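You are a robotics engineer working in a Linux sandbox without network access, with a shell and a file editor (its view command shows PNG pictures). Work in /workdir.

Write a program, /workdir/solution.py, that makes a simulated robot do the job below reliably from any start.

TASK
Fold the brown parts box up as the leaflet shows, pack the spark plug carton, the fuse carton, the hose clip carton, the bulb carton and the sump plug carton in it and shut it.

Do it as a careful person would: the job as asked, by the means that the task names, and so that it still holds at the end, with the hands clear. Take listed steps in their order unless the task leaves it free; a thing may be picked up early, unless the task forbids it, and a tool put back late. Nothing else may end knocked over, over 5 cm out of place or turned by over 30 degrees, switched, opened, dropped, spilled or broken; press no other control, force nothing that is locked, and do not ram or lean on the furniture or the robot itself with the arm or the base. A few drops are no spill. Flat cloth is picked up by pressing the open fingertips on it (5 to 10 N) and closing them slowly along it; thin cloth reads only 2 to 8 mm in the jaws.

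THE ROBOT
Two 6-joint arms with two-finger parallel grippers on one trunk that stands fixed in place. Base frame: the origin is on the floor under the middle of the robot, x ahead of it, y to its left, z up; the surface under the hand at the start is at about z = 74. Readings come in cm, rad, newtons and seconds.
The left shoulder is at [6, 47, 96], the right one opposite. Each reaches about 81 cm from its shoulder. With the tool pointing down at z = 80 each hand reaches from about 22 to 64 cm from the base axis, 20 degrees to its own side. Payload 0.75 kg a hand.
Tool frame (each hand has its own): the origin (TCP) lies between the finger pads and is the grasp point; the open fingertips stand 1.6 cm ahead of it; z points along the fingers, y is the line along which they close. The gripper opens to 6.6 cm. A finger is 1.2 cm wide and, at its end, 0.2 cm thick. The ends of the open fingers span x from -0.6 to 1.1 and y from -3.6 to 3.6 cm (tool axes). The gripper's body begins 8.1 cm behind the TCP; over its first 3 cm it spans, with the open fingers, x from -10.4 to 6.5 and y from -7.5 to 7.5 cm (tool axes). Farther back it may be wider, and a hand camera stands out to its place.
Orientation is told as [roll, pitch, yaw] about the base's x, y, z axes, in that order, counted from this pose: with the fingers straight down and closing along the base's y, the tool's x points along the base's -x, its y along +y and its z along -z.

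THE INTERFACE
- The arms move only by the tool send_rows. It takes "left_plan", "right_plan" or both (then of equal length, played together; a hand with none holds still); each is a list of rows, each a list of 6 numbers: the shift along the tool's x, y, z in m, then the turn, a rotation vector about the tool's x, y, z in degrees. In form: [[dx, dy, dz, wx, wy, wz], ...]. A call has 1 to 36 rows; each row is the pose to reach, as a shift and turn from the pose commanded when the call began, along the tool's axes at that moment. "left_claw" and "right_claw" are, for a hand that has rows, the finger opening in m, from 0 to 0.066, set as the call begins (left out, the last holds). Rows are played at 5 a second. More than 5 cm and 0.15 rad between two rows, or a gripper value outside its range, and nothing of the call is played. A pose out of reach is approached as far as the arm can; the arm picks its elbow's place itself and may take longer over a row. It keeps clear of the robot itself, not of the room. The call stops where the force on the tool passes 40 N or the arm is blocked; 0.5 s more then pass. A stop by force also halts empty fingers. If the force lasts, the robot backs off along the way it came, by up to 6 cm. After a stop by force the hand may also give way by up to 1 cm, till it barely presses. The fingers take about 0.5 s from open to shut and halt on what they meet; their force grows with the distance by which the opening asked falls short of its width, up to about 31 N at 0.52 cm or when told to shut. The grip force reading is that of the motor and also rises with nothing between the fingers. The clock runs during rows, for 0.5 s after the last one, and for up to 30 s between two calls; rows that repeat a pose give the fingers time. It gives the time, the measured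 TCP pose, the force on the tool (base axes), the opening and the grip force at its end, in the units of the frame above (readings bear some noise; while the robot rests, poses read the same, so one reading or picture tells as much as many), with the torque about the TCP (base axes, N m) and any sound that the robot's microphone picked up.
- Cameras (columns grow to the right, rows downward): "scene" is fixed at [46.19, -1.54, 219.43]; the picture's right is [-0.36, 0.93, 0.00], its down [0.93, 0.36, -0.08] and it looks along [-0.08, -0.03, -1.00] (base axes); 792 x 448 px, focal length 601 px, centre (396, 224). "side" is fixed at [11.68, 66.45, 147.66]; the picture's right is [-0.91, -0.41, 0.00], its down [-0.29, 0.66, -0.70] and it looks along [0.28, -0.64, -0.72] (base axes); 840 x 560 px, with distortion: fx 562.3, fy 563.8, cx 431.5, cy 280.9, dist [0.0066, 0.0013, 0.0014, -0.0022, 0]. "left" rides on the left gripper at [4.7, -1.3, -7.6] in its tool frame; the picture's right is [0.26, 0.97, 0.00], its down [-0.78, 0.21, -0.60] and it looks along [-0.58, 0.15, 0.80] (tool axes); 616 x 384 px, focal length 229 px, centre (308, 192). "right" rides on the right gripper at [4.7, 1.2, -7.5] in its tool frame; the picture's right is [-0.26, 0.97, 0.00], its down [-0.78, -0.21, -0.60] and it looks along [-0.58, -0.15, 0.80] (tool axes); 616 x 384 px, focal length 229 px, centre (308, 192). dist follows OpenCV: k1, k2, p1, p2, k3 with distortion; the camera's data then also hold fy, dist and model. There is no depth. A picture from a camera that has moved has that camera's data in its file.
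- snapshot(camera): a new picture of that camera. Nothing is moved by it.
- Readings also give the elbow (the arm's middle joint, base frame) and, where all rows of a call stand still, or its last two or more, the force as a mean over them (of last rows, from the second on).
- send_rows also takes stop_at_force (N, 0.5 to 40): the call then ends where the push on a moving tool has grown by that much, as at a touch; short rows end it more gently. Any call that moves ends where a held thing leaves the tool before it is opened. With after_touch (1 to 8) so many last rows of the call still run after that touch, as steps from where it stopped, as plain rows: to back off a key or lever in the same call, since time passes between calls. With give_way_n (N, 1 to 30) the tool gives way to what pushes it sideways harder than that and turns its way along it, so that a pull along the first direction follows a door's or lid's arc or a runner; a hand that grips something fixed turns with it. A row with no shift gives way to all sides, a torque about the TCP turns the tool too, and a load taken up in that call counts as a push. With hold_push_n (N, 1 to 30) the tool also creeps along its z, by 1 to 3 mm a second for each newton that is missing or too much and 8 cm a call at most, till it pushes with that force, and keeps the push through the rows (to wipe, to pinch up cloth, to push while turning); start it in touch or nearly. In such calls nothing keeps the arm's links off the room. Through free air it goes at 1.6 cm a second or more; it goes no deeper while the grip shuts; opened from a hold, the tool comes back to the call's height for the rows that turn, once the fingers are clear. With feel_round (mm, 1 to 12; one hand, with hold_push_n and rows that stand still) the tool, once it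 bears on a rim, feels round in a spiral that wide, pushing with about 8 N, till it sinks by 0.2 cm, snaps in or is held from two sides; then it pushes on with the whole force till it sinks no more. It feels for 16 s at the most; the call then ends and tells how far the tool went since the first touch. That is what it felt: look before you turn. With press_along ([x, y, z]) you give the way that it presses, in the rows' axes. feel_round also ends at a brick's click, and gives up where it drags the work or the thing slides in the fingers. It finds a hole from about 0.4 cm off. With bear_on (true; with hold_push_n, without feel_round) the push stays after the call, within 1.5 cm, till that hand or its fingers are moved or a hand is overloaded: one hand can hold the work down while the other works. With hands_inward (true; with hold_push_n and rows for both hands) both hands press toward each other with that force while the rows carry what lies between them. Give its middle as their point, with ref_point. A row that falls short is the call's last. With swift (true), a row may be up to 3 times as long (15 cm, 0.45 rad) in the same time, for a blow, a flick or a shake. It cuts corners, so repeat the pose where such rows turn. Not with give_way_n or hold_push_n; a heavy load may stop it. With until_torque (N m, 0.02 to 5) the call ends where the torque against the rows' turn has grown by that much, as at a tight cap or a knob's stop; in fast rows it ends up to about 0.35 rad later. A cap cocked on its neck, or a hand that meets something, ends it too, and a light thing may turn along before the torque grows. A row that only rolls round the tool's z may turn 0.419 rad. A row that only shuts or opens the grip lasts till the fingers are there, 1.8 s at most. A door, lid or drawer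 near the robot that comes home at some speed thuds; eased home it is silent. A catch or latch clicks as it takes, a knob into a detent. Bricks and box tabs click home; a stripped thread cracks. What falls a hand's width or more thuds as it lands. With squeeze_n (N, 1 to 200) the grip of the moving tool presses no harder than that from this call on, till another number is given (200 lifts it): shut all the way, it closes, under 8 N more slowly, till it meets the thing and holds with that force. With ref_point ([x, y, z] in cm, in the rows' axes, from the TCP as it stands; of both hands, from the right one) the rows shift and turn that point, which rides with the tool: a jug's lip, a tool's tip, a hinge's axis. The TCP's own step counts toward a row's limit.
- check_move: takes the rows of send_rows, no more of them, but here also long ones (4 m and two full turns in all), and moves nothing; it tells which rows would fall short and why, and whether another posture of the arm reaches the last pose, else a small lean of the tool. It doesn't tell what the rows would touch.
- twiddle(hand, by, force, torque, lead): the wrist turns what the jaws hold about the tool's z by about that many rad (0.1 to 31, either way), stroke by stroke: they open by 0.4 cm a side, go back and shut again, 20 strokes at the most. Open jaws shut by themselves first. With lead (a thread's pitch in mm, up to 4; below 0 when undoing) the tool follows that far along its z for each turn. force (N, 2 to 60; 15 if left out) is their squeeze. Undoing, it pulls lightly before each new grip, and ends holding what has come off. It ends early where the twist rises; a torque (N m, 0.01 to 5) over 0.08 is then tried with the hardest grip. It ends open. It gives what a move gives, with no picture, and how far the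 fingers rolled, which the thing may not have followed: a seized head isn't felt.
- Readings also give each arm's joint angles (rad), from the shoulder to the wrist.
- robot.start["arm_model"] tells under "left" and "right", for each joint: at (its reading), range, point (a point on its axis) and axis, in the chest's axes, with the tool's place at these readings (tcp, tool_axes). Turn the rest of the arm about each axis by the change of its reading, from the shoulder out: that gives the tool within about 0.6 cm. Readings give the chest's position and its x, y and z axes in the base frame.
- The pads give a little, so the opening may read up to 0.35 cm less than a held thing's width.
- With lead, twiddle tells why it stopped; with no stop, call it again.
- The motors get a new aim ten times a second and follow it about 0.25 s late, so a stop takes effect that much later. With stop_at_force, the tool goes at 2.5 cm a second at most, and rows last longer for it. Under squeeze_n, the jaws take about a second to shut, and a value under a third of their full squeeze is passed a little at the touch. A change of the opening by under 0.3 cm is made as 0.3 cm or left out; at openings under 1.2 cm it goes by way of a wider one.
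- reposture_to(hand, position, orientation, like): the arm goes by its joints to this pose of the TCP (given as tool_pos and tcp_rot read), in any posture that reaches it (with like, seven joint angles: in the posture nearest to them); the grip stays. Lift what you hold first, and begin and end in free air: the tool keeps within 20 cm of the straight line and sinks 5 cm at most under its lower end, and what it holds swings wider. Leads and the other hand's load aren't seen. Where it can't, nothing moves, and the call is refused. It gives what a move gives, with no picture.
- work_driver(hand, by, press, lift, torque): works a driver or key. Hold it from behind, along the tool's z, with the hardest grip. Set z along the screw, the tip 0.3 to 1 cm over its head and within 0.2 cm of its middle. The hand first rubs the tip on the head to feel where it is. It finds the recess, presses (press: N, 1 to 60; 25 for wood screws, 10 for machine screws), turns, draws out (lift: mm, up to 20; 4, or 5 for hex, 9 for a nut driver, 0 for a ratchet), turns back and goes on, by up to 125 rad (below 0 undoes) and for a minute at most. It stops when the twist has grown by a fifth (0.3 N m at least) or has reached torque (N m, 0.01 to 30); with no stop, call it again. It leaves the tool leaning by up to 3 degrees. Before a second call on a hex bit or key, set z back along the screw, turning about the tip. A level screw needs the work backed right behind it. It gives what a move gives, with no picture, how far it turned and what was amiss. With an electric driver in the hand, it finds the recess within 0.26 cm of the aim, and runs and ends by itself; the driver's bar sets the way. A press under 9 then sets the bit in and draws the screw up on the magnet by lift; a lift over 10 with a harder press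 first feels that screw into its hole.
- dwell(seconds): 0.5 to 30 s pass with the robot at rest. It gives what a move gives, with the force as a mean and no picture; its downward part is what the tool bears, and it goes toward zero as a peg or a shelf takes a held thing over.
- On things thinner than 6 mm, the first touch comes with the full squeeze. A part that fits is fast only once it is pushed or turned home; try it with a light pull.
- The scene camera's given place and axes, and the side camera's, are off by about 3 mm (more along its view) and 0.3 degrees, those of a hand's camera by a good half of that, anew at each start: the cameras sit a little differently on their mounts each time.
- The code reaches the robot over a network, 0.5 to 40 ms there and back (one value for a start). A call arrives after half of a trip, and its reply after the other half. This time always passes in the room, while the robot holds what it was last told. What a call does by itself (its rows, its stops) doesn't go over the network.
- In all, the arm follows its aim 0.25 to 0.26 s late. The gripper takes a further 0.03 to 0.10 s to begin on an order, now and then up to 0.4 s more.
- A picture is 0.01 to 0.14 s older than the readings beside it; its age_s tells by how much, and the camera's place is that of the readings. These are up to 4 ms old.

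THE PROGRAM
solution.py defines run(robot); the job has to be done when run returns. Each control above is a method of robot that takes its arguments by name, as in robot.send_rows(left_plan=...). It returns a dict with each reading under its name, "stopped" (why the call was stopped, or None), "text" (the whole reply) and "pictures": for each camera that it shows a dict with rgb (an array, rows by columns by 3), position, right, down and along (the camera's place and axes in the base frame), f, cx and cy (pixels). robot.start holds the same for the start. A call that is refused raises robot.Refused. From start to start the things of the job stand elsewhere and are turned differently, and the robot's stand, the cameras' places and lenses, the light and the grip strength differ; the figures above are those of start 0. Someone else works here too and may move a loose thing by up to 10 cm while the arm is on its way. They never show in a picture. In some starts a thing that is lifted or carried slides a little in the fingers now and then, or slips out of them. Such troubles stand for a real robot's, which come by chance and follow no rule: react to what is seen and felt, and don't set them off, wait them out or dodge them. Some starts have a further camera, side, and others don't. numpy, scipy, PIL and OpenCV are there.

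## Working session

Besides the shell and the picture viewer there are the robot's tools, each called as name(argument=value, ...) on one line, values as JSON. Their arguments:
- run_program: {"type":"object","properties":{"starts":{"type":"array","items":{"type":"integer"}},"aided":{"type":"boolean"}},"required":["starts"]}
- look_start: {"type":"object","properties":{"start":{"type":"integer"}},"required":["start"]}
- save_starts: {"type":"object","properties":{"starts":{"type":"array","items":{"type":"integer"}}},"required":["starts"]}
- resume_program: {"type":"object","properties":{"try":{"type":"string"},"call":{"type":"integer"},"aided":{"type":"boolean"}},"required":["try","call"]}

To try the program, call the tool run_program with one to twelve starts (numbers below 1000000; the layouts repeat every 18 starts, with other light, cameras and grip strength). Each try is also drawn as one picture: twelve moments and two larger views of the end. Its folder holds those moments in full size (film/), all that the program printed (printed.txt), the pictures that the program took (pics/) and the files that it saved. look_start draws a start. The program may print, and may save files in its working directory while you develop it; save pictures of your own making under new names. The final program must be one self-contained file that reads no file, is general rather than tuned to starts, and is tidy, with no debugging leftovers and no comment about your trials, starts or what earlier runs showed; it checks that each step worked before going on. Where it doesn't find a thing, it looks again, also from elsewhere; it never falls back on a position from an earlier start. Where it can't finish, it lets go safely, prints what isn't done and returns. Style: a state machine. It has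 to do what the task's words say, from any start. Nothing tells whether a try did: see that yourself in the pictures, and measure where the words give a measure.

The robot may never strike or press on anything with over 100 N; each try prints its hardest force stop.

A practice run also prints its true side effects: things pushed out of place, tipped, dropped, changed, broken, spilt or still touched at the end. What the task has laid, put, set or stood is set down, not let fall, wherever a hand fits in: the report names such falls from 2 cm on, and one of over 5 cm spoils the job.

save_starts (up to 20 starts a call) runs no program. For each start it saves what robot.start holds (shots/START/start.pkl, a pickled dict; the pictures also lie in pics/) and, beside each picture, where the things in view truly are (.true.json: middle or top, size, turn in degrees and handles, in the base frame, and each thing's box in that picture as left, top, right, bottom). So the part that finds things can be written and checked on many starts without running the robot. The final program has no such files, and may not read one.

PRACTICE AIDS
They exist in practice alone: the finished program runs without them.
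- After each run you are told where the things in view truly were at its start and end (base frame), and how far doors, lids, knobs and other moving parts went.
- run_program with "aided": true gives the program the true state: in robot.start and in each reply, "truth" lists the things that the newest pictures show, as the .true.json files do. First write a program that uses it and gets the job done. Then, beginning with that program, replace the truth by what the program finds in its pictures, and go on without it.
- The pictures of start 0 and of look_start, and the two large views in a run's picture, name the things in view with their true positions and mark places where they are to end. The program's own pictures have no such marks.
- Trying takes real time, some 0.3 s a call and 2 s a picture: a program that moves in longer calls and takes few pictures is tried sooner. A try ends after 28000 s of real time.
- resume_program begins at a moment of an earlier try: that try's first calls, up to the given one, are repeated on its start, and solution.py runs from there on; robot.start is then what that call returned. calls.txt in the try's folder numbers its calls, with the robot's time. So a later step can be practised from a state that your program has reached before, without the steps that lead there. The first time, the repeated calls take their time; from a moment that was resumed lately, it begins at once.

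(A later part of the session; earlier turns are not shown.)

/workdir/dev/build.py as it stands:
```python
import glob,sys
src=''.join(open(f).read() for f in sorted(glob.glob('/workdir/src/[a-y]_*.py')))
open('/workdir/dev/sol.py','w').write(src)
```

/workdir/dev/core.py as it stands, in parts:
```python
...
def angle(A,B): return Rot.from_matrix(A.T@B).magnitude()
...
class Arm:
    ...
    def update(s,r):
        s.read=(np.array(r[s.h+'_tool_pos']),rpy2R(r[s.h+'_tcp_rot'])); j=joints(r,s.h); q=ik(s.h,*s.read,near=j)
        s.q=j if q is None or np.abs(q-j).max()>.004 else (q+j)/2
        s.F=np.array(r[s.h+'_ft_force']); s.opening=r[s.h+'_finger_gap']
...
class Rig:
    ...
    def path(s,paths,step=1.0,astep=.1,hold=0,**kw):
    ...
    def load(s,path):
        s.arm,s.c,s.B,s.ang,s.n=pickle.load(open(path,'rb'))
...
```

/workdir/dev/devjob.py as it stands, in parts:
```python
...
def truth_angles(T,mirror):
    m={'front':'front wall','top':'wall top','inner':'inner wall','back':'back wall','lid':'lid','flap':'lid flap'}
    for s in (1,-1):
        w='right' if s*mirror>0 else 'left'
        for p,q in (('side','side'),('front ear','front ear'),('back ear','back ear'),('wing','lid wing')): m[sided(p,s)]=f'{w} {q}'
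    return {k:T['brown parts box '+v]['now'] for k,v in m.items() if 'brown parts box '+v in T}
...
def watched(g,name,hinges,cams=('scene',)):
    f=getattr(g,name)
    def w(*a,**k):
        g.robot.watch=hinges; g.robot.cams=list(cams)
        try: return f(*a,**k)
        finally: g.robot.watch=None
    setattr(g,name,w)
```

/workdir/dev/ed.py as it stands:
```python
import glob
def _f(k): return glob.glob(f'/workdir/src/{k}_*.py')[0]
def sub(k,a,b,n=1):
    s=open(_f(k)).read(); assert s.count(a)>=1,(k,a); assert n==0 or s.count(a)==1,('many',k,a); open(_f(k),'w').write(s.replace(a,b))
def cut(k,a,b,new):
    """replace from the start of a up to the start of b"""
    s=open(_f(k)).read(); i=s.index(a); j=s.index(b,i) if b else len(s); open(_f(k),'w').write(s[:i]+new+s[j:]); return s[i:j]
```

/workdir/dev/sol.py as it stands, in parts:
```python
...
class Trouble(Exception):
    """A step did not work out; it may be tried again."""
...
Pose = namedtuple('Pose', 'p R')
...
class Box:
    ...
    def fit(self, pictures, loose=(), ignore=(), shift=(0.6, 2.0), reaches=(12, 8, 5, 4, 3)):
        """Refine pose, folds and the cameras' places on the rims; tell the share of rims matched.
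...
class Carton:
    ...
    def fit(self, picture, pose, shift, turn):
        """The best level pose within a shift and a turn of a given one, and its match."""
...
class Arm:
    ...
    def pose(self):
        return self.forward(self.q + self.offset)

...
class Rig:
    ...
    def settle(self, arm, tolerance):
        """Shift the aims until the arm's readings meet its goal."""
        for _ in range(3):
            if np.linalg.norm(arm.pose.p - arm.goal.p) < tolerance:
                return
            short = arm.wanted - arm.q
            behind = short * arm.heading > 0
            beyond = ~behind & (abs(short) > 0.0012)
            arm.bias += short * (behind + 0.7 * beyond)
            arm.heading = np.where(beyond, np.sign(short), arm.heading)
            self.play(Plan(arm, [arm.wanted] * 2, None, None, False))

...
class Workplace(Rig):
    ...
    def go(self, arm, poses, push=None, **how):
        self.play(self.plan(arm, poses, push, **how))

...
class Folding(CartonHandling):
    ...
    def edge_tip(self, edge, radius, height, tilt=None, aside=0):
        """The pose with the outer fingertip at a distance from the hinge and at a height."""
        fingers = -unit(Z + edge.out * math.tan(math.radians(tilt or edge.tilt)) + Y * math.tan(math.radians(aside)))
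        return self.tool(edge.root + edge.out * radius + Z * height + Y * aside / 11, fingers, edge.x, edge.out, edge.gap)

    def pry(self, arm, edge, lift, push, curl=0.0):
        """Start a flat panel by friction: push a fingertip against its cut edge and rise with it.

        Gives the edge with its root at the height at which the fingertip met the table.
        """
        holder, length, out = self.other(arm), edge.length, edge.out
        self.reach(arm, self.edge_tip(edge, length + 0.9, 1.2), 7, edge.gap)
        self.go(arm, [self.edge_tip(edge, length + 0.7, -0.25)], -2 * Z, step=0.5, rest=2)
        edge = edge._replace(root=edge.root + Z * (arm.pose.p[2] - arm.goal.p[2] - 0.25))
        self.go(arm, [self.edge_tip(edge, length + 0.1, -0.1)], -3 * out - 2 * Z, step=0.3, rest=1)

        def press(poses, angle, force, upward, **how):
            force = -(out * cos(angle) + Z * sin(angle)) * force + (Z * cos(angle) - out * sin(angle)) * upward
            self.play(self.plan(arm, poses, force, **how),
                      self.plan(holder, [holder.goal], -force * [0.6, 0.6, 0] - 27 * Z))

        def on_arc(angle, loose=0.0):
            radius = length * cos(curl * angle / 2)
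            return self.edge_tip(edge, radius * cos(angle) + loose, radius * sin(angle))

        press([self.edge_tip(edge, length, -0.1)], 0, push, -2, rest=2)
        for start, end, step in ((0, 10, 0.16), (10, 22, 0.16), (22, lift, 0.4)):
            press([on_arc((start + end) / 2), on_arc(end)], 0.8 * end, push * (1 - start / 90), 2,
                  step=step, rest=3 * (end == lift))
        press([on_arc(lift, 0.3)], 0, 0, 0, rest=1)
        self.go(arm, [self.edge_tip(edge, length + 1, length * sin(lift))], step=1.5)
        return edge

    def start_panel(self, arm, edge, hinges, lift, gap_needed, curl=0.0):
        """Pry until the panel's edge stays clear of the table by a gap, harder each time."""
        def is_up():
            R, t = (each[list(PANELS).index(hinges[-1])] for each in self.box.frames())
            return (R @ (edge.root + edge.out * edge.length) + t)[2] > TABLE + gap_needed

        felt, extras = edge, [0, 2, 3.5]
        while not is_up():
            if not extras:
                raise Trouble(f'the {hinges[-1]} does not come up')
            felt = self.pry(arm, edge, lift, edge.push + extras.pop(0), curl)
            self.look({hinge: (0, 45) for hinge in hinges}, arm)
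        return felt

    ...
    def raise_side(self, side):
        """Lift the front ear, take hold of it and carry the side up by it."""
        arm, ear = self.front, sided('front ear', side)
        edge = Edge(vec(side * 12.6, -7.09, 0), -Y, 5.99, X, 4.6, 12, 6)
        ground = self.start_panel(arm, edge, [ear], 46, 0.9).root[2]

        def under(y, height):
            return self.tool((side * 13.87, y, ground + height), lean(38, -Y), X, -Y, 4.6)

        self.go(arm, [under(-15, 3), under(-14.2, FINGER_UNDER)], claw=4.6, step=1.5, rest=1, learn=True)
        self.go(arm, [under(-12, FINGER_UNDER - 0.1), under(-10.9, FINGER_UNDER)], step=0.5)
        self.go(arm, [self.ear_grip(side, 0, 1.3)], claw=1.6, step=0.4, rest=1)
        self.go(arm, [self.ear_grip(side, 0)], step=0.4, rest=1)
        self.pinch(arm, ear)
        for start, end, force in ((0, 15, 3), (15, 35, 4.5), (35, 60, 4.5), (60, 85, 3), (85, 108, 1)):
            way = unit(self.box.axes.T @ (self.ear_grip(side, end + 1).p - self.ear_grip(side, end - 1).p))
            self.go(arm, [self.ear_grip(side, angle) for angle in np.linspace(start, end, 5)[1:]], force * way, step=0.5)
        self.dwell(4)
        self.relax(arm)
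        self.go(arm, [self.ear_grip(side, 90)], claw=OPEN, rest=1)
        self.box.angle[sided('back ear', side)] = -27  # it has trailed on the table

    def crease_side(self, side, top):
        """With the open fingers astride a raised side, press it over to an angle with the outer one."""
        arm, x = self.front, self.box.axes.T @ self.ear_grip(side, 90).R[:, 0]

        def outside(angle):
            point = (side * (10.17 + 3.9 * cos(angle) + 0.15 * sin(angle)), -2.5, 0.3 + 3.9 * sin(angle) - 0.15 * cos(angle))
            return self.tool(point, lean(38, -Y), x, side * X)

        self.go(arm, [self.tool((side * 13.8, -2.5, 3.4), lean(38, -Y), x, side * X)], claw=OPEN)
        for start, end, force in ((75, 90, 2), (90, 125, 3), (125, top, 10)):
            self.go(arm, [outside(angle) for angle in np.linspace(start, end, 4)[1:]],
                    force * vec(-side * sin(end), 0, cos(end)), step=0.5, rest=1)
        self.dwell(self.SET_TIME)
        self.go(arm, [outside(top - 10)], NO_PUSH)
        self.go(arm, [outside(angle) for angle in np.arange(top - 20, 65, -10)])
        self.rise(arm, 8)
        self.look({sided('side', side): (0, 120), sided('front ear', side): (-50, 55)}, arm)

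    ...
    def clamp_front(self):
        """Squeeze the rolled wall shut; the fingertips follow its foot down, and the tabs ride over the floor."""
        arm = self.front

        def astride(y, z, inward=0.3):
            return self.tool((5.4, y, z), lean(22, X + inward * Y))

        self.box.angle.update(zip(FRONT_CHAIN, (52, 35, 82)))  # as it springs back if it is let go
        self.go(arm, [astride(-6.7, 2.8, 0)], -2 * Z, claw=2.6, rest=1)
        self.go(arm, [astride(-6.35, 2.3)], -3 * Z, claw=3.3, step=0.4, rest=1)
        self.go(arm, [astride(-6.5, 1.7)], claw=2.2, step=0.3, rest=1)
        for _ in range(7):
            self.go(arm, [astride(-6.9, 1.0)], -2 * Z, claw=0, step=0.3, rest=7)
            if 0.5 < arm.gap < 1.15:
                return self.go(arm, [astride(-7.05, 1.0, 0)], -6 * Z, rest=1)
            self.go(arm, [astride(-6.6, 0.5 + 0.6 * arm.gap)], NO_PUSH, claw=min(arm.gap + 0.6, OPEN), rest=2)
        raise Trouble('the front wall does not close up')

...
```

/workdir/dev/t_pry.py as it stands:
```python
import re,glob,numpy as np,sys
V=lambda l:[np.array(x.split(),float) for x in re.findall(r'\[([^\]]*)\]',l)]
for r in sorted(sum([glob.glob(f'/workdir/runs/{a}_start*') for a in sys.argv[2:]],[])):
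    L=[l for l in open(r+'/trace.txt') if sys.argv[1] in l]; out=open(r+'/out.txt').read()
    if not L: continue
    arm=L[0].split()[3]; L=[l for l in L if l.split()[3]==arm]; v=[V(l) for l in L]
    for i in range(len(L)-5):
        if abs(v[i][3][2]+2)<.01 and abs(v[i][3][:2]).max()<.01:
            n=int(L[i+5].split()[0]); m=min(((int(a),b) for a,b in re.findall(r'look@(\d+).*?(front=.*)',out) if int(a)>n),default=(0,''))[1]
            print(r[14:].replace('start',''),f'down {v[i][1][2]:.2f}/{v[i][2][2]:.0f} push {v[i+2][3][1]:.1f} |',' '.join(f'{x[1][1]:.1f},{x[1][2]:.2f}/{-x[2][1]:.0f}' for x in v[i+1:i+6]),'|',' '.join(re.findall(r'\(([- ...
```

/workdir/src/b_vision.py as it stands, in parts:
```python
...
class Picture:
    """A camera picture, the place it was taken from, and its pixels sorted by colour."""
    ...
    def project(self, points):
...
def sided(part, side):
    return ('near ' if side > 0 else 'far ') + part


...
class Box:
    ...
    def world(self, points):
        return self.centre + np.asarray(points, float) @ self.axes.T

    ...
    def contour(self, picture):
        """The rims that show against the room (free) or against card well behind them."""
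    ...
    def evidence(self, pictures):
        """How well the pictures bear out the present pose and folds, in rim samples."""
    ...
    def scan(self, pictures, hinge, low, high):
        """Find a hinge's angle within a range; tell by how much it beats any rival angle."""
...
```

```bash
cd /workdir; cat runs/071*/out.txt | cut -c1-200
```

```text
down t 384.3 folds [0.3 0.  0.1] edge [-18.57   0.22] tip [-19.52   0.27] tip-edge [-0.95  0.05] F [-8.85 20.2 ]
touch t 385.7 folds [0.3 0.  0.1] edge [-18.57   0.22] tip [-19.01   0.28] tip-edge [-0.44  0.06] F [-10.44  13.3 ]
push t 386.9 folds [0.3 0.  0.1] edge [-18.57   0.22] tip [-18.31   0.26] tip-edge [0.26 0.04] F [-10.29  12.6 ]
lift 3 t 388.7 folds [2.8 1.  0.6] edge [-18.55   0.85] tip [-18.24   0.88] tip-edge [0.3  0.03] F [-9.53 -2.1 ]
lift 6 t 390.1 folds [3.9 3.2 2.7] edge [-18.48   1.47] tip [-18.22   1.47] tip-edge [ 0.25 -0.01] F [-9.02 -0.4 ]
lift 9 t 391.5 folds [5.6 5.3 4.8] edge [-18.34   2.19] tip [-18.08   2.18] tip-edge [ 0.26 -0.01] F [-8.23 -1.4 ]
lift 12 t 392.9 folds [7.9 6.3 5.6] edge [-18.19   2.8 ] tip [-17.95   2.73] tip-edge [ 0.24 -0.06] F [-8.22 -1.4 ]
lift 15 t 394.3 folds [9.2 7.5 6.7] edge [-18.05   3.25] tip [-17.81   3.2 ] tip-edge [ 0.24 -0.04] F [-8.12 -1.2 ]
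lift 18 t 395.7 folds [10.7  9.1  8.2] edge [-17.83   3.79] tip [-17.61   3.74] tip-edge [ 0.23 -0.05] F [-7.42 -0.8 ]
lift 22 t 397.3 folds [13.2 11.5 10.5] edge [-17.42   4.62] tip [-17.2    4.57] tip-edge [ 0.22 -0.06] F [-6.01 -0.8 ]
lift 26 t 398.9 folds [16.2 12.1 10.9] edge [-17.11   5.22] tip [-16.87   5.16] tip-edge [ 0.24 -0.06] F [-5.63 -1.2 ]
lift 31 t 400.7 folds [22.8 12.1 11. ] edge [-16.46   6.31] tip [-16.26   6.09] tip-edge [ 0.2  -0.22] F [-5.13 -0.9 ]
lift 36 t 402.5 folds [30.7 11.7 10.6] edge [-15.59   7.44] tip [-15.27   6.66] tip-edge [ 0.33 -0.79] F [-4.81 -1.3 ]
end @238 t=402 real 52 cpu 1
```

```bash
cd /workdir/runs; for d in 069_start*; do echo -n "$d: "; awk '/start_panel/{if(n!="")printf "%s ",c; n=1; c=0} /ground/{c++} END{print c}' $d/out.txt; done; cd ../dev; python t_pry.py lid_panels/start_panel 069 | head -40
```

```text
069_start18: 1 1 1 1 1 1
069_start19: 1 1 3 1 1 1 1
069_start20: 1 1 1 1 1 1
069_start21: 1 1 1 1 1 1
069_start22: 1 1 3 3 3 1 1 1
069_start23: 1 1 1 1 1 1
069_start25: 2 1 1 1 1 1
069_start26: 1 1 1 1 1 1
069_start27: 1 1 1 1 1 1
069_start28: 1 1 1 2 1 1
069_start31: 1 1 3 1 1 1
069_start35: 1 1 2 1 1 1
069_18 down 0.29/14 push -0.0 | 0.0,0.09/-4 0.2,0.13/1 0.3,-0.15/3 0.4,-0.15/3 0.3,0.12/1 | 
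069_18 down 0.28/8 push -0.0 | -0.2,0.15/2 -0.1,0.12/-2 -0.1,0.22/-1 -0.2,0.37/-0 -0.1,0.28/-1 | 
069_18 down 0.32/9 push -9.0 | -0.2,0.09/-6 -0.1,0.09/-16 -0.1,-0.16/-16 -0.0,-0.24/-14 -0.2,0.17/-11 | 
069_19 down 0.30/12 push 0.0 | 0.1,0.07/-2 0.0,0.12/-1 0.1,-0.09/2 0.1,0.01/2 0.1,0.33/-0 | 
069_19 down 0.32/11 push 0.0 | -0.2,0.19/3 -0.2,0.16/-0 -0.2,-0.00/-0 -0.3,0.07/0 -0.3,0.29/-0 | 
069_19 down 0.37/16 push -9.0 | 0.3,0.04/-5 -0.1,0.09/-15 -0.1,-0.21/-15 0.1,-0.33/-12 -2.4,-0.07/0 | 
069_20 down 0.19/10 push 0.0 | -0.0,0.08/-3 0.2,0.10/-1 0.2,-0.33/2 0.1,-0.17/2 0.2,-0.13/-0 | 
069_20 down 0.20/9 push -0.0 | -0.1,0.11/1 -0.2,0.17/-5 -0.2,-0.02/-1 -0.2,0.00/1 -0.2,0.11/-1 | 
069_20 down 0.16/19 push -9.0 | 0.7,0.08/-12 -0.2,0.18/-16 -0.2,-0.42/-15 0.0,-0.52/-12 0.2,-0.42/-13 | 
069_21 down 0.12/9 push -0.0 | 0.0,0.10/-3 0.0,0.09/-0 0.1,-0.20/1 0.1,-0.05/1 0.2,0.44/-1 | 
069_21 down -0.24/12 push 0.0 | -0.0,0.10/1 -0.2,0.20/-4 -0.2,-0.13/-1 -0.1,-0.38/1 -0.1,-0.08/-1 | 
069_21 down -0.14/4 push -9.0 | 0.6,0.13/-10 -0.1,0.18/-17 -0.0,-0.18/-16 0.1,-0.25/-13 -0.0,0.15/-12 | 
069_22 down 0.23/14 push -0.0 | 0.2,0.09/-1 0.1,0.18/1 0.3,-0.05/3 0.3,-0.10/3 0.4,0.08/-0 | 
069_22 down 0.22/9 push 0.0 | -0.2,0.15/3 -0.2,0.26/-1 -0.2,0.35/-1 -0.2,0.32/-0 -2.8,-0.49/3 | 
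069_22 down 0.28/9 push -9.0 | -0.0,0.15/-5 -0.1,0.14/-15 -0.1,-0.07/-14 -0.1,-0.05/-12 -0.3,0.27/-10 | 
069_23 down 0.20/8 push -0.0 | 0.1,0.03/-1 0.2,0.08/1 0.3,-0.13/1 0.3,-0.10/2 0.3,0.10/-0 | 
069_23 down 0.01/7 push 0.0 | -0.1,0.08/-0 -0.1,0.17/-5 -0.1,0.06/-2 -0.1,0.00/-0 -0.0,0.19/-1 | 
069_23 down 0.02/4 push -9.0 | -0.1,0.13/-5 -0.1,0.17/-16 -0.1,-0.07/-15 0.0,-0.24/-13 -0.0,0.11/-11 | 
069_25 down 0.28/22 push -0.0 | 0.2,0.08/-8 0.3,0.12/-3 0.4,-0.39/2 0.4,-0.36/3 0.4,-0.27/-0 | 
069_25 down 0.34/13 push 0.0 | 0.1,0.15/2 0.1,0.19/-3 0.1,-0.03/-1 0.1,0.15/-1 0.1,0.12/-2 | 
069_25 down 0.34/13 push -9.0 | 0.6,0.12/-11 -0.1,0.07/-18 -0.1,-0.37/-16 0.1,-0.34/-13 -0.0,0.02/-12 | 
069_26 down 0.12/10 push -0.0 | 0.1,0.10/-8 0.3,0.10/-2 0.4,-0.26/1 0.3,-0.26/3 1.3,0.02/-0 | 
069_26 down -0.06/5 push 0.0 | -0.1,0.16/2 -0.1,0.22/-3 -0.1,0.20/-1 -0.1,0.19/0 -0.1,0.34/-2 | 
069_26 down 0.10/2 push -9.0 | -0.2,0.11/-5 -0.2,0.13/-14 -0.2,-0.07/-15 -0.1,-0.02/-13 -0.3,0.32/-10 | 
069_27 down 0.20/10 push 0.0 | 0.3,0.10/-1 0.3,0.12/-2 0.4,-0.05/2 0.4,-0.12/3 0.4,0.19/-0 | 
069_27 down 0.22/8 push 0.0 | -0.2,0.11/1 -0.3,0.14/-1 -0.4,0.19/-1 -0.3,0.15/1 -0.3,0.29/-1 | 
069_27 down 0.16/10 push -9.0 | 0.4,0.11/-9 -0.2,0.18/-14 -0.1,-0.10/-14 0.0,-0.37/-14 -0.0,0.08/-12 | 
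069_28 down 0.16/9 push -0.0 | -0.3,0.13/-3 -0.1,0.11/-1 -0.1,-0.17/4 1.3,0.25/1 1.2,-0.02/1 | 
069_28 down 0.18/10 push 0.0 | 0.2,0.15/-1 0.2,0.08/-0 0.4,-0.24/1 0.4,-0.19/1 0.4,0.31/-0 | 
069_28 down 0.11/6 push 0.0 | 0.1,0.09/1 -0.0,0.12/-2 0.0,-0.09/-2 0.1,-0.10/-0 -0.1,0.36/-1 | 
069_28 down 0.13/12 push -9.0 | 0.1,0.16/-5 -0.1,0.10/-15 -0.1,-0.24/-15 0.0,-0.26/-12 0.1,-0.05/-11 | 
069_31 down 0.09/5 push 0.0 | 0.3,0.11/-2 0.4,0.08/1 0.5,-0.18/3 0.5,-0.11/1 0.4,0.02/-1 | 
069_31 down -0.15/5 push 0.0 | -0.0,0.15/2 -0.1,0.10/-1 -0.2,-0.07/-1 -0.1,-0.09/0 -0.2,0.12/0 | 
069_31 down 0.07/0 push -9.0 | -0.2,0.04/-5 -0.2,0.00/-17 -0.2,-0.02/-16 -0.1,-0.20/-12 -0.3,0.30/-8 | 
069_35 down 0.22/13 push -0.0 | 0.0,0.12/-3 0.1,0.14/-0 0.1,-0.13/1 0.2,-0.14/1 0.2,0.10/-1 | 
069_35 down 0.08/10 push 0.0 | 0.1,0.13/1 0.0,0.22/-1 -0.1,0.15/1 0.0,0.22/1 -0.0,0.30/-1 | 
069_35 down 0.20/13 push -9.0 | 0.7,0.09/-12 -0.3,0.10/-17 -0.2,-0.34/-15 -0.1,-0.41/-12 -0.2,0.11/-12 | 
```

```bash
cd /workdir; sed -n 330,470p src/b_vision.py; ls runs | sed 's/_start.*//' | uniq -c | tail -22; ls dev; du -sh runs
```

```text
                    own, camera = self.slopes(picture, rim)
                    rows.append(np.zeros((len(error), len(leeway))))
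                    rows[-1][:, :first], rows[-1][:, first + 6 * k:first + 6 * k + 6] = own, camera
                    errors.append(error)
                    weights.append(weight)
                    count += len(error)
            slope, error, weight = np.vstack(rows), np.concatenate(errors), np.concatenate(weights)
            step, scale = np.zeros(len(leeway)), max(0.7, reach / 6)
            for _ in range(4):
                trust = weight / (scale ** 2 + (error - slope @ step) ** 2) / 4
                step = np.linalg.solve(slope.T @ (slope * trust[:, None]) + np.diag(leeway ** -2),
                                       slope.T @ (trust * error) - moved / leeway ** 2)
            moved += step
            self.centre, self.yaw = self.centre + vec(*step[:2], 0), self.yaw + step[2]
            for hinge, change in zip(HINGES, np.degrees(step[3:first])):
                self.angle[hinge] += change if hinge in loose or self.angle[hinge] else 0
            for picture, change in zip(pictures, step[first:].reshape(-1, 6)):
                picture.pose = Pose(picture.pose.p + change[:3], rot(change[3:]) @ picture.pose.R)
        return np.sum((weight > 0) & (abs(error - slope @ step) < 1.5)) / (count + 20)

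    def slopes(self, picture, rim):
        """How each rim sample moves across its edge with pose and folds, and with the camera."""
        pull = np.stack([dot(picture.project(rim.point + 0.01 * axis) - rim.pixel, rim.normal) / 0.01
                         for axis in (X, Y, Z)], 1)
        R, t = self.frames()
        columns = [pull[:, 0], pull[:, 1], np.cross(rim.point - self.centre, pull)[:, 2]]
        for k, hinge in enumerate(HINGES):
            pivot, axis = R[k + 1] @ PANELS[hinge].pivot + t[k + 1], R[k + 1] @ PANELS[hinge].axis
            columns.append(np.cross(rim.point - pivot, pull) @ axis * self.mirror * CARRIES[rim.panel, k])
        return np.column_stack(columns), -np.hstack([pull, np.cross(rim.point - picture.pose.p, pull)])


def rim_offsets(picture, rim, reach):
    """How far, in pixels, the picture's edges lie from the model's rims, and their weights."""
    offsets, to_table, shade = picture.edges(rim.pixel, rim.normal, reach)
    edge = np.where(rim.free[:, None], to_table, shade * (reach <= 5))
    peaks = (edge > 0.5) & (edge >= np.roll(edge, 1, 1)) & (edge >= np.roll(edge, -1, 1))
    best = np.argmax(peaks * np.sqrt(abs(edge)) * np.exp(-(offsets / reach) ** 2), 1)[:, None]
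    around = np.take_along_axis(edge, (best + np.arange(-2, 3)).clip(0, len(offsets) - 1), 1).clip(0) ** 2
    error = offsets[best[:, 0]] + 0.5 * (around @ np.arange(-2, 3)) / (around.sum(1) + 1e-9)
    return error, peaks.any(1) * np.where(rim.free, 1.0, 0.3)


# ---------------------------------------------------------------- the cartons

CARTONS = {'spark plug': ('green', (9.0, 2.3, 2.3)), 'fuse': ('red', (7.0, 2.8, 2.0)),
           'hose clip': ('white', (6.5, 3.4, 2.4)), 'bulb': ('yellow', (6.0, 3.4, 2.2)),
           'sump plug': ('blue', (5.5, 4.0, 2.2))}
HALF_TURN = np.diag([-1.0, -1.0, 1.0])


def cuboid_edges():
    """Points along a cube's edges, with the normals of the two faces that meet there."""
    samples = [(a * np.roll(Y, k) + b * np.roll(Z, k) + along * np.roll(X, k), a * np.roll(Y, k), b * np.roll(Z, k))
               for k in range(3) for a in (-1, 1) for b in (-1, 1) for along in np.linspace(-0.8, 0.8, 7)]
    return [np.array(column) for column in zip(*samples)]


EDGE_POINT, EDGE_FACE_A, EDGE_FACE_B = cuboid_edges()


class Carton:
    """One carton: size is along the axes of its pose, length first and height last."""

    def __init__(self, name):
        self.name, self.colour, self.size = name, CARTONS[name][0], vec(*CARTONS[name][1])
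        self.pose = None

    def points(self, pose=None):
        pose = pose or self.pose
        return pose.p + grid(*zip(-self.size / 2, self.size / 2), step=0.4) @ pose.R.T

    def outline_match(self, picture, centres, axes, margin):
        """For many poses, the share of the silhouette with ground outside it and none inside."""
        eye = np.einsum('nji,nj->ni', axes, picture.pose.p - centres)[:, None]
        point = EDGE_POINT * self.size / 2
        on_outline = dot(eye - point, EDGE_FACE_A) * dot(eye - point, EDGE_FACE_B) < 0
        across = unit(np.cross(np.cross(EDGE_FACE_A, EDGE_FACE_B), eye - point))
        across *= margin * np.sign(dot(across, EDGE_FACE_A + EDGE_FACE_B))[..., None]
        outside, inside = (picture.project(centres[:, None] + each @ axes.transpose(0, 2, 1))
                           for each in (point + across, point - across))
        seen = on_outline * picture.sample('clear', outside)
        contrast = picture.sample('ground', outside) - picture.sample('ground', inside)
        return dot(contrast, seen) / np.maximum(seen.sum(1), 0.8 * on_outline.sum(1))

    def fit(self, picture, pose, shift, turn):
        """The best level pose within a shift and a turn of a given one, and its match."""
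        pixel = np.linalg.norm(pose.p - picture.pose.p) / picture.data['f']
        while True:
            steps = grid((-1, 1), (-1, 1), (-1, 1), step=0.3) * [shift, shift, math.radians(turn)]
            centres = pose.p + steps[:, :2] @ pose.R[:, :2].T
            axes = Rotation.from_rotvec(steps[:, 2:] * Z).as_matrix() @ pose.R
            margin = max(0.25, 1.6 * pixel, 0.35 * shift)
            match = sum(self.outline_match(picture, centres, axes, margin * k) for k in (0.7, 1.4)) / 2
            near_best = np.flatnonzero(match > match.max() - 0.01)
            best = near_best[np.argmin(np.linalg.norm(steps[near_best] - steps[near_best].mean(0), axis=1))]
            pose = Pose(centres[best], axes[best])
            if shift < 0.25:
                return pose, match[best] * self.colour_match(picture, pose)
            shift, turn = shift * 0.4, turn * 0.4

    def colour_match(self, picture, pose):
        pixels = picture.project(pose.p + (self.points(pose) - pose.p) * 0.8)[None]
        share = {colour: picture.sample(colour, pixels).mean() for colour, _ in CARTONS.values()}
        own = share.pop(self.colour)
        share.pop('white', None)
        return float(np.clip(own / 0.15 - sum(share.values()) / 0.1, 0, 1))

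    def search(self, picture, where):
        """Find the carton near its last pose, or else lying on any long face in a part of the map."""
        colour = cv2.blur(picture.from_above(self.colour, 2), (5, 5))
        ground = cv2.blur(picture.from_above('table', 2) + picture.from_above('card', 2), (25, 25))
        promise = colour * ground * where
        flat, before = vec(*CARTONS[self.name][1]), self.size
        pose, match = self.fit(picture, self.pose, 1.5, 20) if self.pose else (None, 0.0)
        found = [(match + 0.03, before, pose)]
        for _ in range(4):
            spot = MAP_POINTS.reshape(-1, 3)[promise.argmax()]
            if promise.max() < 0.08 or max(match for match, _, _ in found) > 0.75:
                break
            promise *= np.linalg.norm(MAP_POINTS - spot, axis=2) > 5
            for self.size, yaw in product((flat, flat[[0, 2, 1]]), (0, 60, 120)):
                guess = Pose(spot + Z * self.size[2] / 2, rot(Z * math.radians(yaw)))
                pose, match = self.fit(picture, guess, 2.2, 35)
                doubt = 0.08 * (self.size[2] != flat[2]) + 0.06 * (self.size[2] != before[2])
                found.append((match * where[map_index(pose.p)] - doubt, self.size, pose))
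        match, size, pose = max(found, key=lambda each: each[0])
        if match < 0.45:
            self.size = before
            return False
        turned = self.pose and pose.R[:, 0] @ self.pose.R[:, 0] < 0
        self.size, self.pose = size, Pose(pose.p, pose.R @ HALF_TURN if turned else pose.R)
        return True


      1 050
      1 051
      2 052
      4 053
      6 054
      1 055
      1 056
      1 057
      1 058
      1 059
      1 060
      1 061
      1 062
      1 063
     10 064
     10 065
      7 066
     12 067
      1 068
     12 069
      1 070
      1 071
__pycache__
a.txt
aims.pkl
aims.py
b.txt
build.py
cart.pkl
cartR.pkl
coll.py
core.py
corners.py
devjob.py
dry.py
dry2.py
e.py
e1.py
ed.py
foot.py
grip.py
hand.pkl
handR.pkl
job.py
kin.py
lay.py
lib0.py
lib1.py
mk_cart.py
mk_hand.py
mosaic.pkl
mosaic.py
old
ortho.py
ov0.png
ov1.png
overview.py
parts.py
prylib.py
show.py
side0.png
sol.py
stub.py
t2.py
t3.py
t_aim.py
t_b.py
t_cart.py
t_cart2.py
t_cart3.py
t_hand.py
t_hold.py
t_pry.py
t_scene.py
t_scene2.py
t_shut.py
tr.sh
tw.sh
v.png
v1.png
vis1.py
w.py
wrap.py
12G	runs
```

```bash
cd /workdir/dev; cat > t_look.py <<'EOF'
import sys,glob,pickle,time
from devjob import *
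cases=[]
try: cases=pickle.load(open('/tmp/side_cases.pkl','rb'))
except Exception:
    for d in sorted(glob.glob('/workdir/runs/06[4579]_start*')):
        L=[]; f=open(d+'/log.pkl','rb')
        while True:
            try: e=pickle.load(f)
            except EOFError: break
            if e['tag'].endswith('crease_side'): L.append(e)
        groups=[]
        for e in L:
            if groups and e['n']-groups[-1][-1]['n']==1: groups[-1].append(e)
            else: groups.append([e])
        for gi,g in enumerate(groups):
            for e in g: e['cartons']=None
            cases.append((d[14:],g))
    pickle.dump(cases,open('/tmp/side_cases.pkl','wb'))
print(len(cases))
def attempt(g,mode):
    box=copy.deepcopy(g[0]['box']); pics=[Picture(e['pic'],Pose(*e['pose']),e['slack']) for e in g]
    t=truth_angles(g[-1]['T'],box.mirror)
    side=-1 if t.get('far side',0)>45 else 1
    S,E=sided('side',side),sided('front ear',side)
    ranges={S:(0,120),E:(-50,55)}
    if mode=='prior': box.angle[E]=-27
    box.fit(pics,ignore=ranges)
    if mode=='multi':
        best=[]
        for start in (-30,0,30):
            box.angle[E]=start
            for h,s in ranges.items(): lead=box.scan(pics,h,*s)
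            best.append((box.evidence(pics),dict(box.angle)))
        box.angle=max(best,key=lambda x:x[0])[1]
    else:
        lead=min(box.scan(pics,h,*s) for h,s in ranges.items())
    box.fit(pics,loose=ranges,reaches=(5,4,3))
    return box.angle[S]-t[S],box.angle[E]-t.get(E,np.nan),lead
for name,g in cases:
    t0=time.time(); r=[attempt(g,m) for m in ('old','prior','multi')]
    if max(max(abs(x[0]),abs(x[1])) for x in r)>5: print(name,g[0]['n'],[np.round(x,1).tolist() for x in r],round(time.time()-t0,1))
EOF
time python t_look.py
```

```text
Traceback (most recent call last):
  File "/workdir/dev/t_look.py", line 4, in <module>
    try: cases=pickle.load(open('/tmp/side_cases.pkl','rb'))
                           ~~~~^^^^^^^^^^^^^^^^^^^^^^^^^^^^
FileNotFoundError: [Errno 2] No such file or directory: '/tmp/side_cases.pkl'

During handling of the above exception, another exception occurred:

Traceback (most recent call last):
  File "/workdir/dev/t_look.py", line 7, in <module>
    L=[]; f=open(d+'/log.pkl','rb')
            ~~~~^^^^^^^^^^^^^^^^^^^
FileNotFoundError: [Errno 2] No such file or directory: '/workdir/runs/064_start0/log.pkl'

real	0m0.775s
user	0m0.828s
sys	0m0.077s
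```

```bash
cd /workdir/dev; sed -i "s#for d in sorted(glob.glob('/workdir/runs/06\[4579\]_start\*')):#for d in sorted(x[:-8] for x in glob.glob('/workdir/runs/0[567]*_start*/log.pkl')):#" t_look.py; time python t_look.py; df -h /workdir | tail -1
```

```text
101
054_start14 167 [[6.2, -2.9, 7.8], [0.4, 0.5, 22.2], [6.2, -2.9, 7.8]] 7.2
065_start4 132 [[9.4, 35.0, 2.6], [9.4, 35.0, 2.0], [9.4, 35.0, 2.6]] 4.8
067_start14 169 [[8.5, -4.6, 9.3], [0.3, 0.3, 22.0], [8.5, -4.6, 9.3]] 4.9
069_start23 160 [[7.2, 30.1, 2.1], [0.4, 0.3, 14.8], [7.2, 30.1, 4.1]] 7.0
069_start23 164 [[9.4, 31.2, 6.5], [0.3, 35.5, 1.2], [9.4, 31.2, 5.3]] 7.7
069_start35 153 [[-0.4, 8.1, 6.5], [-0.4, 8.1, 6.5], [-0.4, 8.1, 6.5]] 4.6
/dev/vda        252G   14G   68G  17% /
real	9m1.090s
user	8m53.318s
sys	0m6.820s
```

```bash
cd /workdir/dev; cat > t_look2.py <<'EOF'
import sys,glob,pickle,time
from devjob import *
cases=pickle.load(open('/tmp/side_cases.pkl','rb'))
rows=[]
for name,g in cases:
    if (name,g[0]['n']) not in (('069_start23',160),('069_start23',164),('065_start4',132)): continue
    box=copy.deepcopy(g[0]['box']); pics=[Picture(e['pic'],Pose(*e['pose']),e['slack']) for e in g]
    t=truth_angles(g[-1]['T'],box.mirror); side=-1 if t.get('far side',0)>45 else 1
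    S,E=sided('side',side),sided('front ear',side); box.angle[E]=-27
    box.fit(pics,ignore=(S,E)); box.angle[S]=t[S]; row=[]
    print(name,t[S],t[E],[e['cam'] for e in g])
    for p in pics:
        sc=[]
        for box.angle[E] in range(-48,55,6): sc.append(box.evidence([p]))
        print(np.round(np.array(sc)-min(sc)))
    box.angle[E]=t[E]
    for p in pics:
        c=p.project(box.world((side*11,-9,3))); k=4 if p is pics[-1] else 1.3
        M=np.float32([[k,0,200-k*c[0]],[0,k,150-k*c[1]]]); im=cv2.warpAffine(p.data['rgb'],M,(400,300))
        rim=box.contour(p)
        for q,fr in zip(rim.pixel,rim.free): cv2.circle(im,tuple(int(x) for x in M@[*q,1]),1,(255,0,0) if fr else (0,0,255),-1)
        row.append(im)
    rows.append(np.hstack(row))
cv2.imwrite('v.png',np.vstack(rows)[...,::-1])
EOF
python t_look2.py
```

```text
065_start4 92.2 -31.8 ['left', 'right', 'scene']
[ 4. 14. 42. 53. 13.  2.  0.  4.  6. 30. 31. 32. 33. 29. 29. 29. 27. 28.]
[0. 0. 0. 0. 0. 0. 0. 0. 0. 0. 0. 0. 0. 0. 0. 0. 0. 0.]
[ 0.  2.  3. 10. 11. 11. 12. 12. 12. 12. 11. 11. 11. 17. 16. 17. 17. 17.]
069_start23 91.3 -28.8 ['left', 'right', 'scene']
[ 0.  1. 13. 52. 35. 13.  6.  6.  8. 19. 34. 28. 28. 28. 28. 30. 28. 27.]
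[0. 0. 0. 0. 0. 0. 0. 0. 0. 0. 0. 0. 0. 0. 0. 0. 0. 0.]
[ 0.  1.  5.  5.  6. 11. 11. 11. 11. 11. 11. 11. 12. 12. 15. 15. 15. 16.]
069_start23 91.3 -28.8 ['left', 'right', 'scene']
[ 0.  1. 12. 41. 49. 15.  6.  7. 16. 33. 37. 35. 35. 36. 34. 33. 33. 32.]
[0. 0. 0. 0. 0. 0. 0. 0. 0. 0. 0. 0. 0. 0. 0. 0. 0. 0.]
[ 0.  4. 18. 16. 15. 27. 28. 26. 26. 26. 30. 30. 29. 28. 33. 36. 36. 32.]
```

View /workdir/dev/v.png

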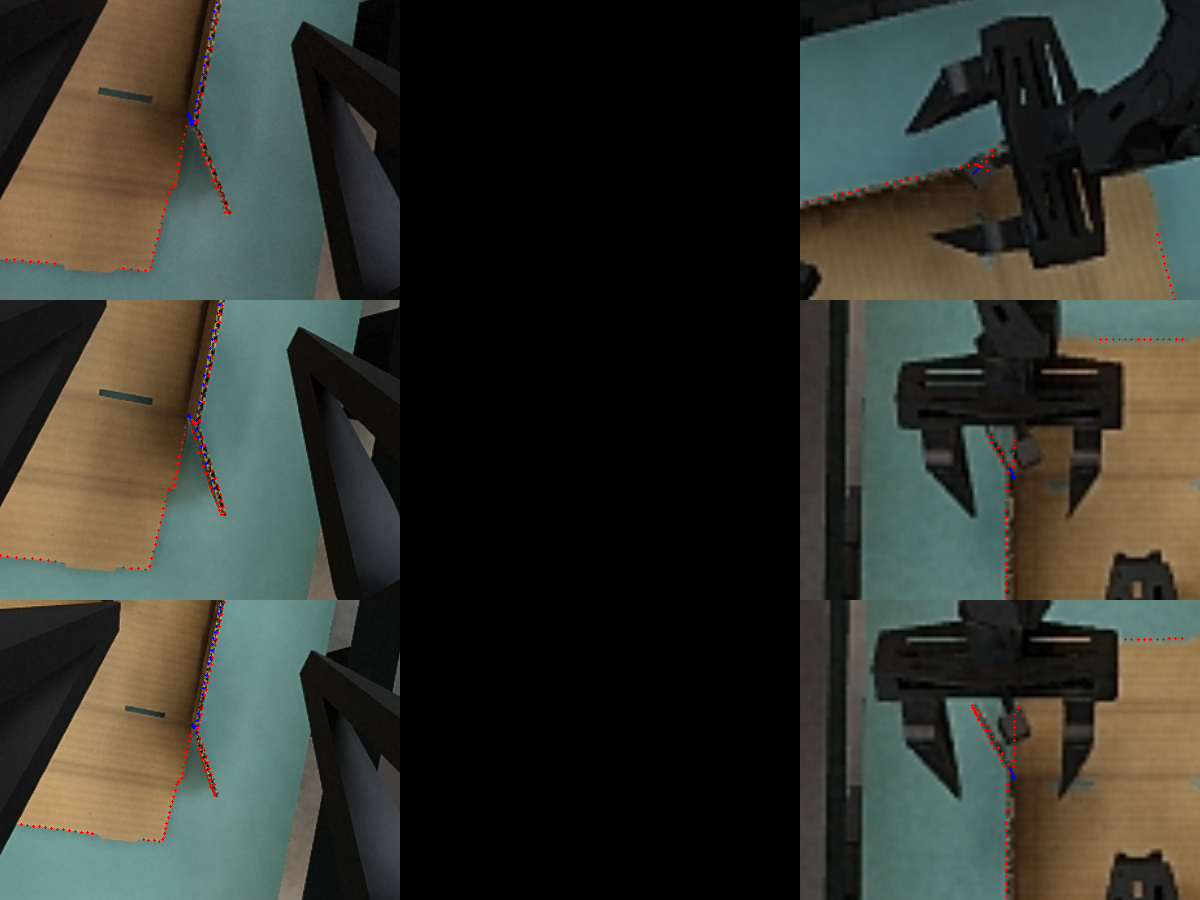

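```bash
cd /workdir/dev; cat > t_look3.py <<'EOF'
import sys,glob,pickle,time
from devjob import *
cases=pickle.load(open('/tmp/side_cases.pkl','rb'))
ears=[]
for k,(name,g) in enumerate(cases):
    box=copy.deepcopy(g[0]['box'])
    t=truth_angles(g[-1]['T'],box.mirror); side=-1 if t.get('far side',0)>45 else 1
    S,E=sided('side',side),sided('front ear',side); ears.append((t[S],t[E]))
    if k%2!=int(sys.argv[1]): continue
    pics=[Picture(e['pic'],Pose(*e['pose']),e['slack']) for e in g]
    box.angle[E]=-27; ranges={S:(0,120),E:(-48,-3)}
    box.fit(pics,ignore=ranges)
    lead=[box.scan(pics,h,*s) for h,s in ranges.items()]
    box.fit(pics,loose=ranges,reaches=(5,4,3))
    if max(abs(box.angle[S]-t[S]),abs(box.angle[E]-t[E]))>3.5 or min(lead)<5: print(name,g[0]['n'],t[S],t[E],'err',round(box.angle[S]-t[S],1),round(box.angle[E]-t[E],1),np.round(lead,1))
ears=np.array(ears); print(ears.min(0),ears.max(0))
EOF
(python t_look3.py 0 > a.txt &  python t_look3.py 1 > b.txt; wait); cat a.txt b.txt
```

```text
065_start4 132 92.2 -31.8 err 6.1 -2.8 [58.4 17.9]
066_start0 210 90.9 -26.6 err -0.6 0.5 [75.7  3. ]
[ 87.4 -39.8] [94.1 -5.2]
[ 87.4 -39.8] [94.1 -5.2]
```

```bash
cd /workdir/dev; cat > e.py <<'EOF'
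from ed import *
sub('f',"[self.edge_tip(edge, length + 0.1, -0.1)], -3 * out","[self.edge_tip(edge, length + 0.1, -0.3)], -3 * out")
sub('f',"press([self.edge_tip(edge, length, -0.1)], 0, push","press([self.edge_tip(edge, length, -0.3)], 0, push")
sub('f',"felt, extras = edge, [0, 2, 3.5]","felt, extras = edge, [0, 1, 2.5]")
sub('f',"        for _ in range(7):\n            self.go(arm, [astride(-6.9","        for _ in range(12):\n            self.go(arm, [astride(-6.9")
sub('f',"        self.box.angle[sided('back ear', side)] = -27  # it has trailed on the table",
        "        self.box.angle.update({ear: -27, sided('back ear', side): -27})  # both have trailed on the table")
sub('f',"sided('front ear', side): (-50, 55)}","sided('front ear', side): (-48, 0)}")
sub('c',"""                return
            short = arm.wanted - arm.q
""","""                return
            if arm.force[2] > 14 and arm.pose.p[2] > arm.goal.p[2] + 0.4:
                raise Trouble(f'the {arm.name} hand has come down on something')
            short = arm.wanted - arm.q
""")
EOF
python e.py; python build.py; cat > ../solution.py <<'EOF'
import sys; sys.path.insert(0,'/workdir/dev')
from devjob import *
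@practice
def run(g):
    H=['front','top','inner','near front ear','far front ear']
    [watched(g,n,H,['scene','left','right']) for n in ('clamp_front',)]
    g.run()
EOF
cp ../solution.py stub.py
```

```text
(no output)
```

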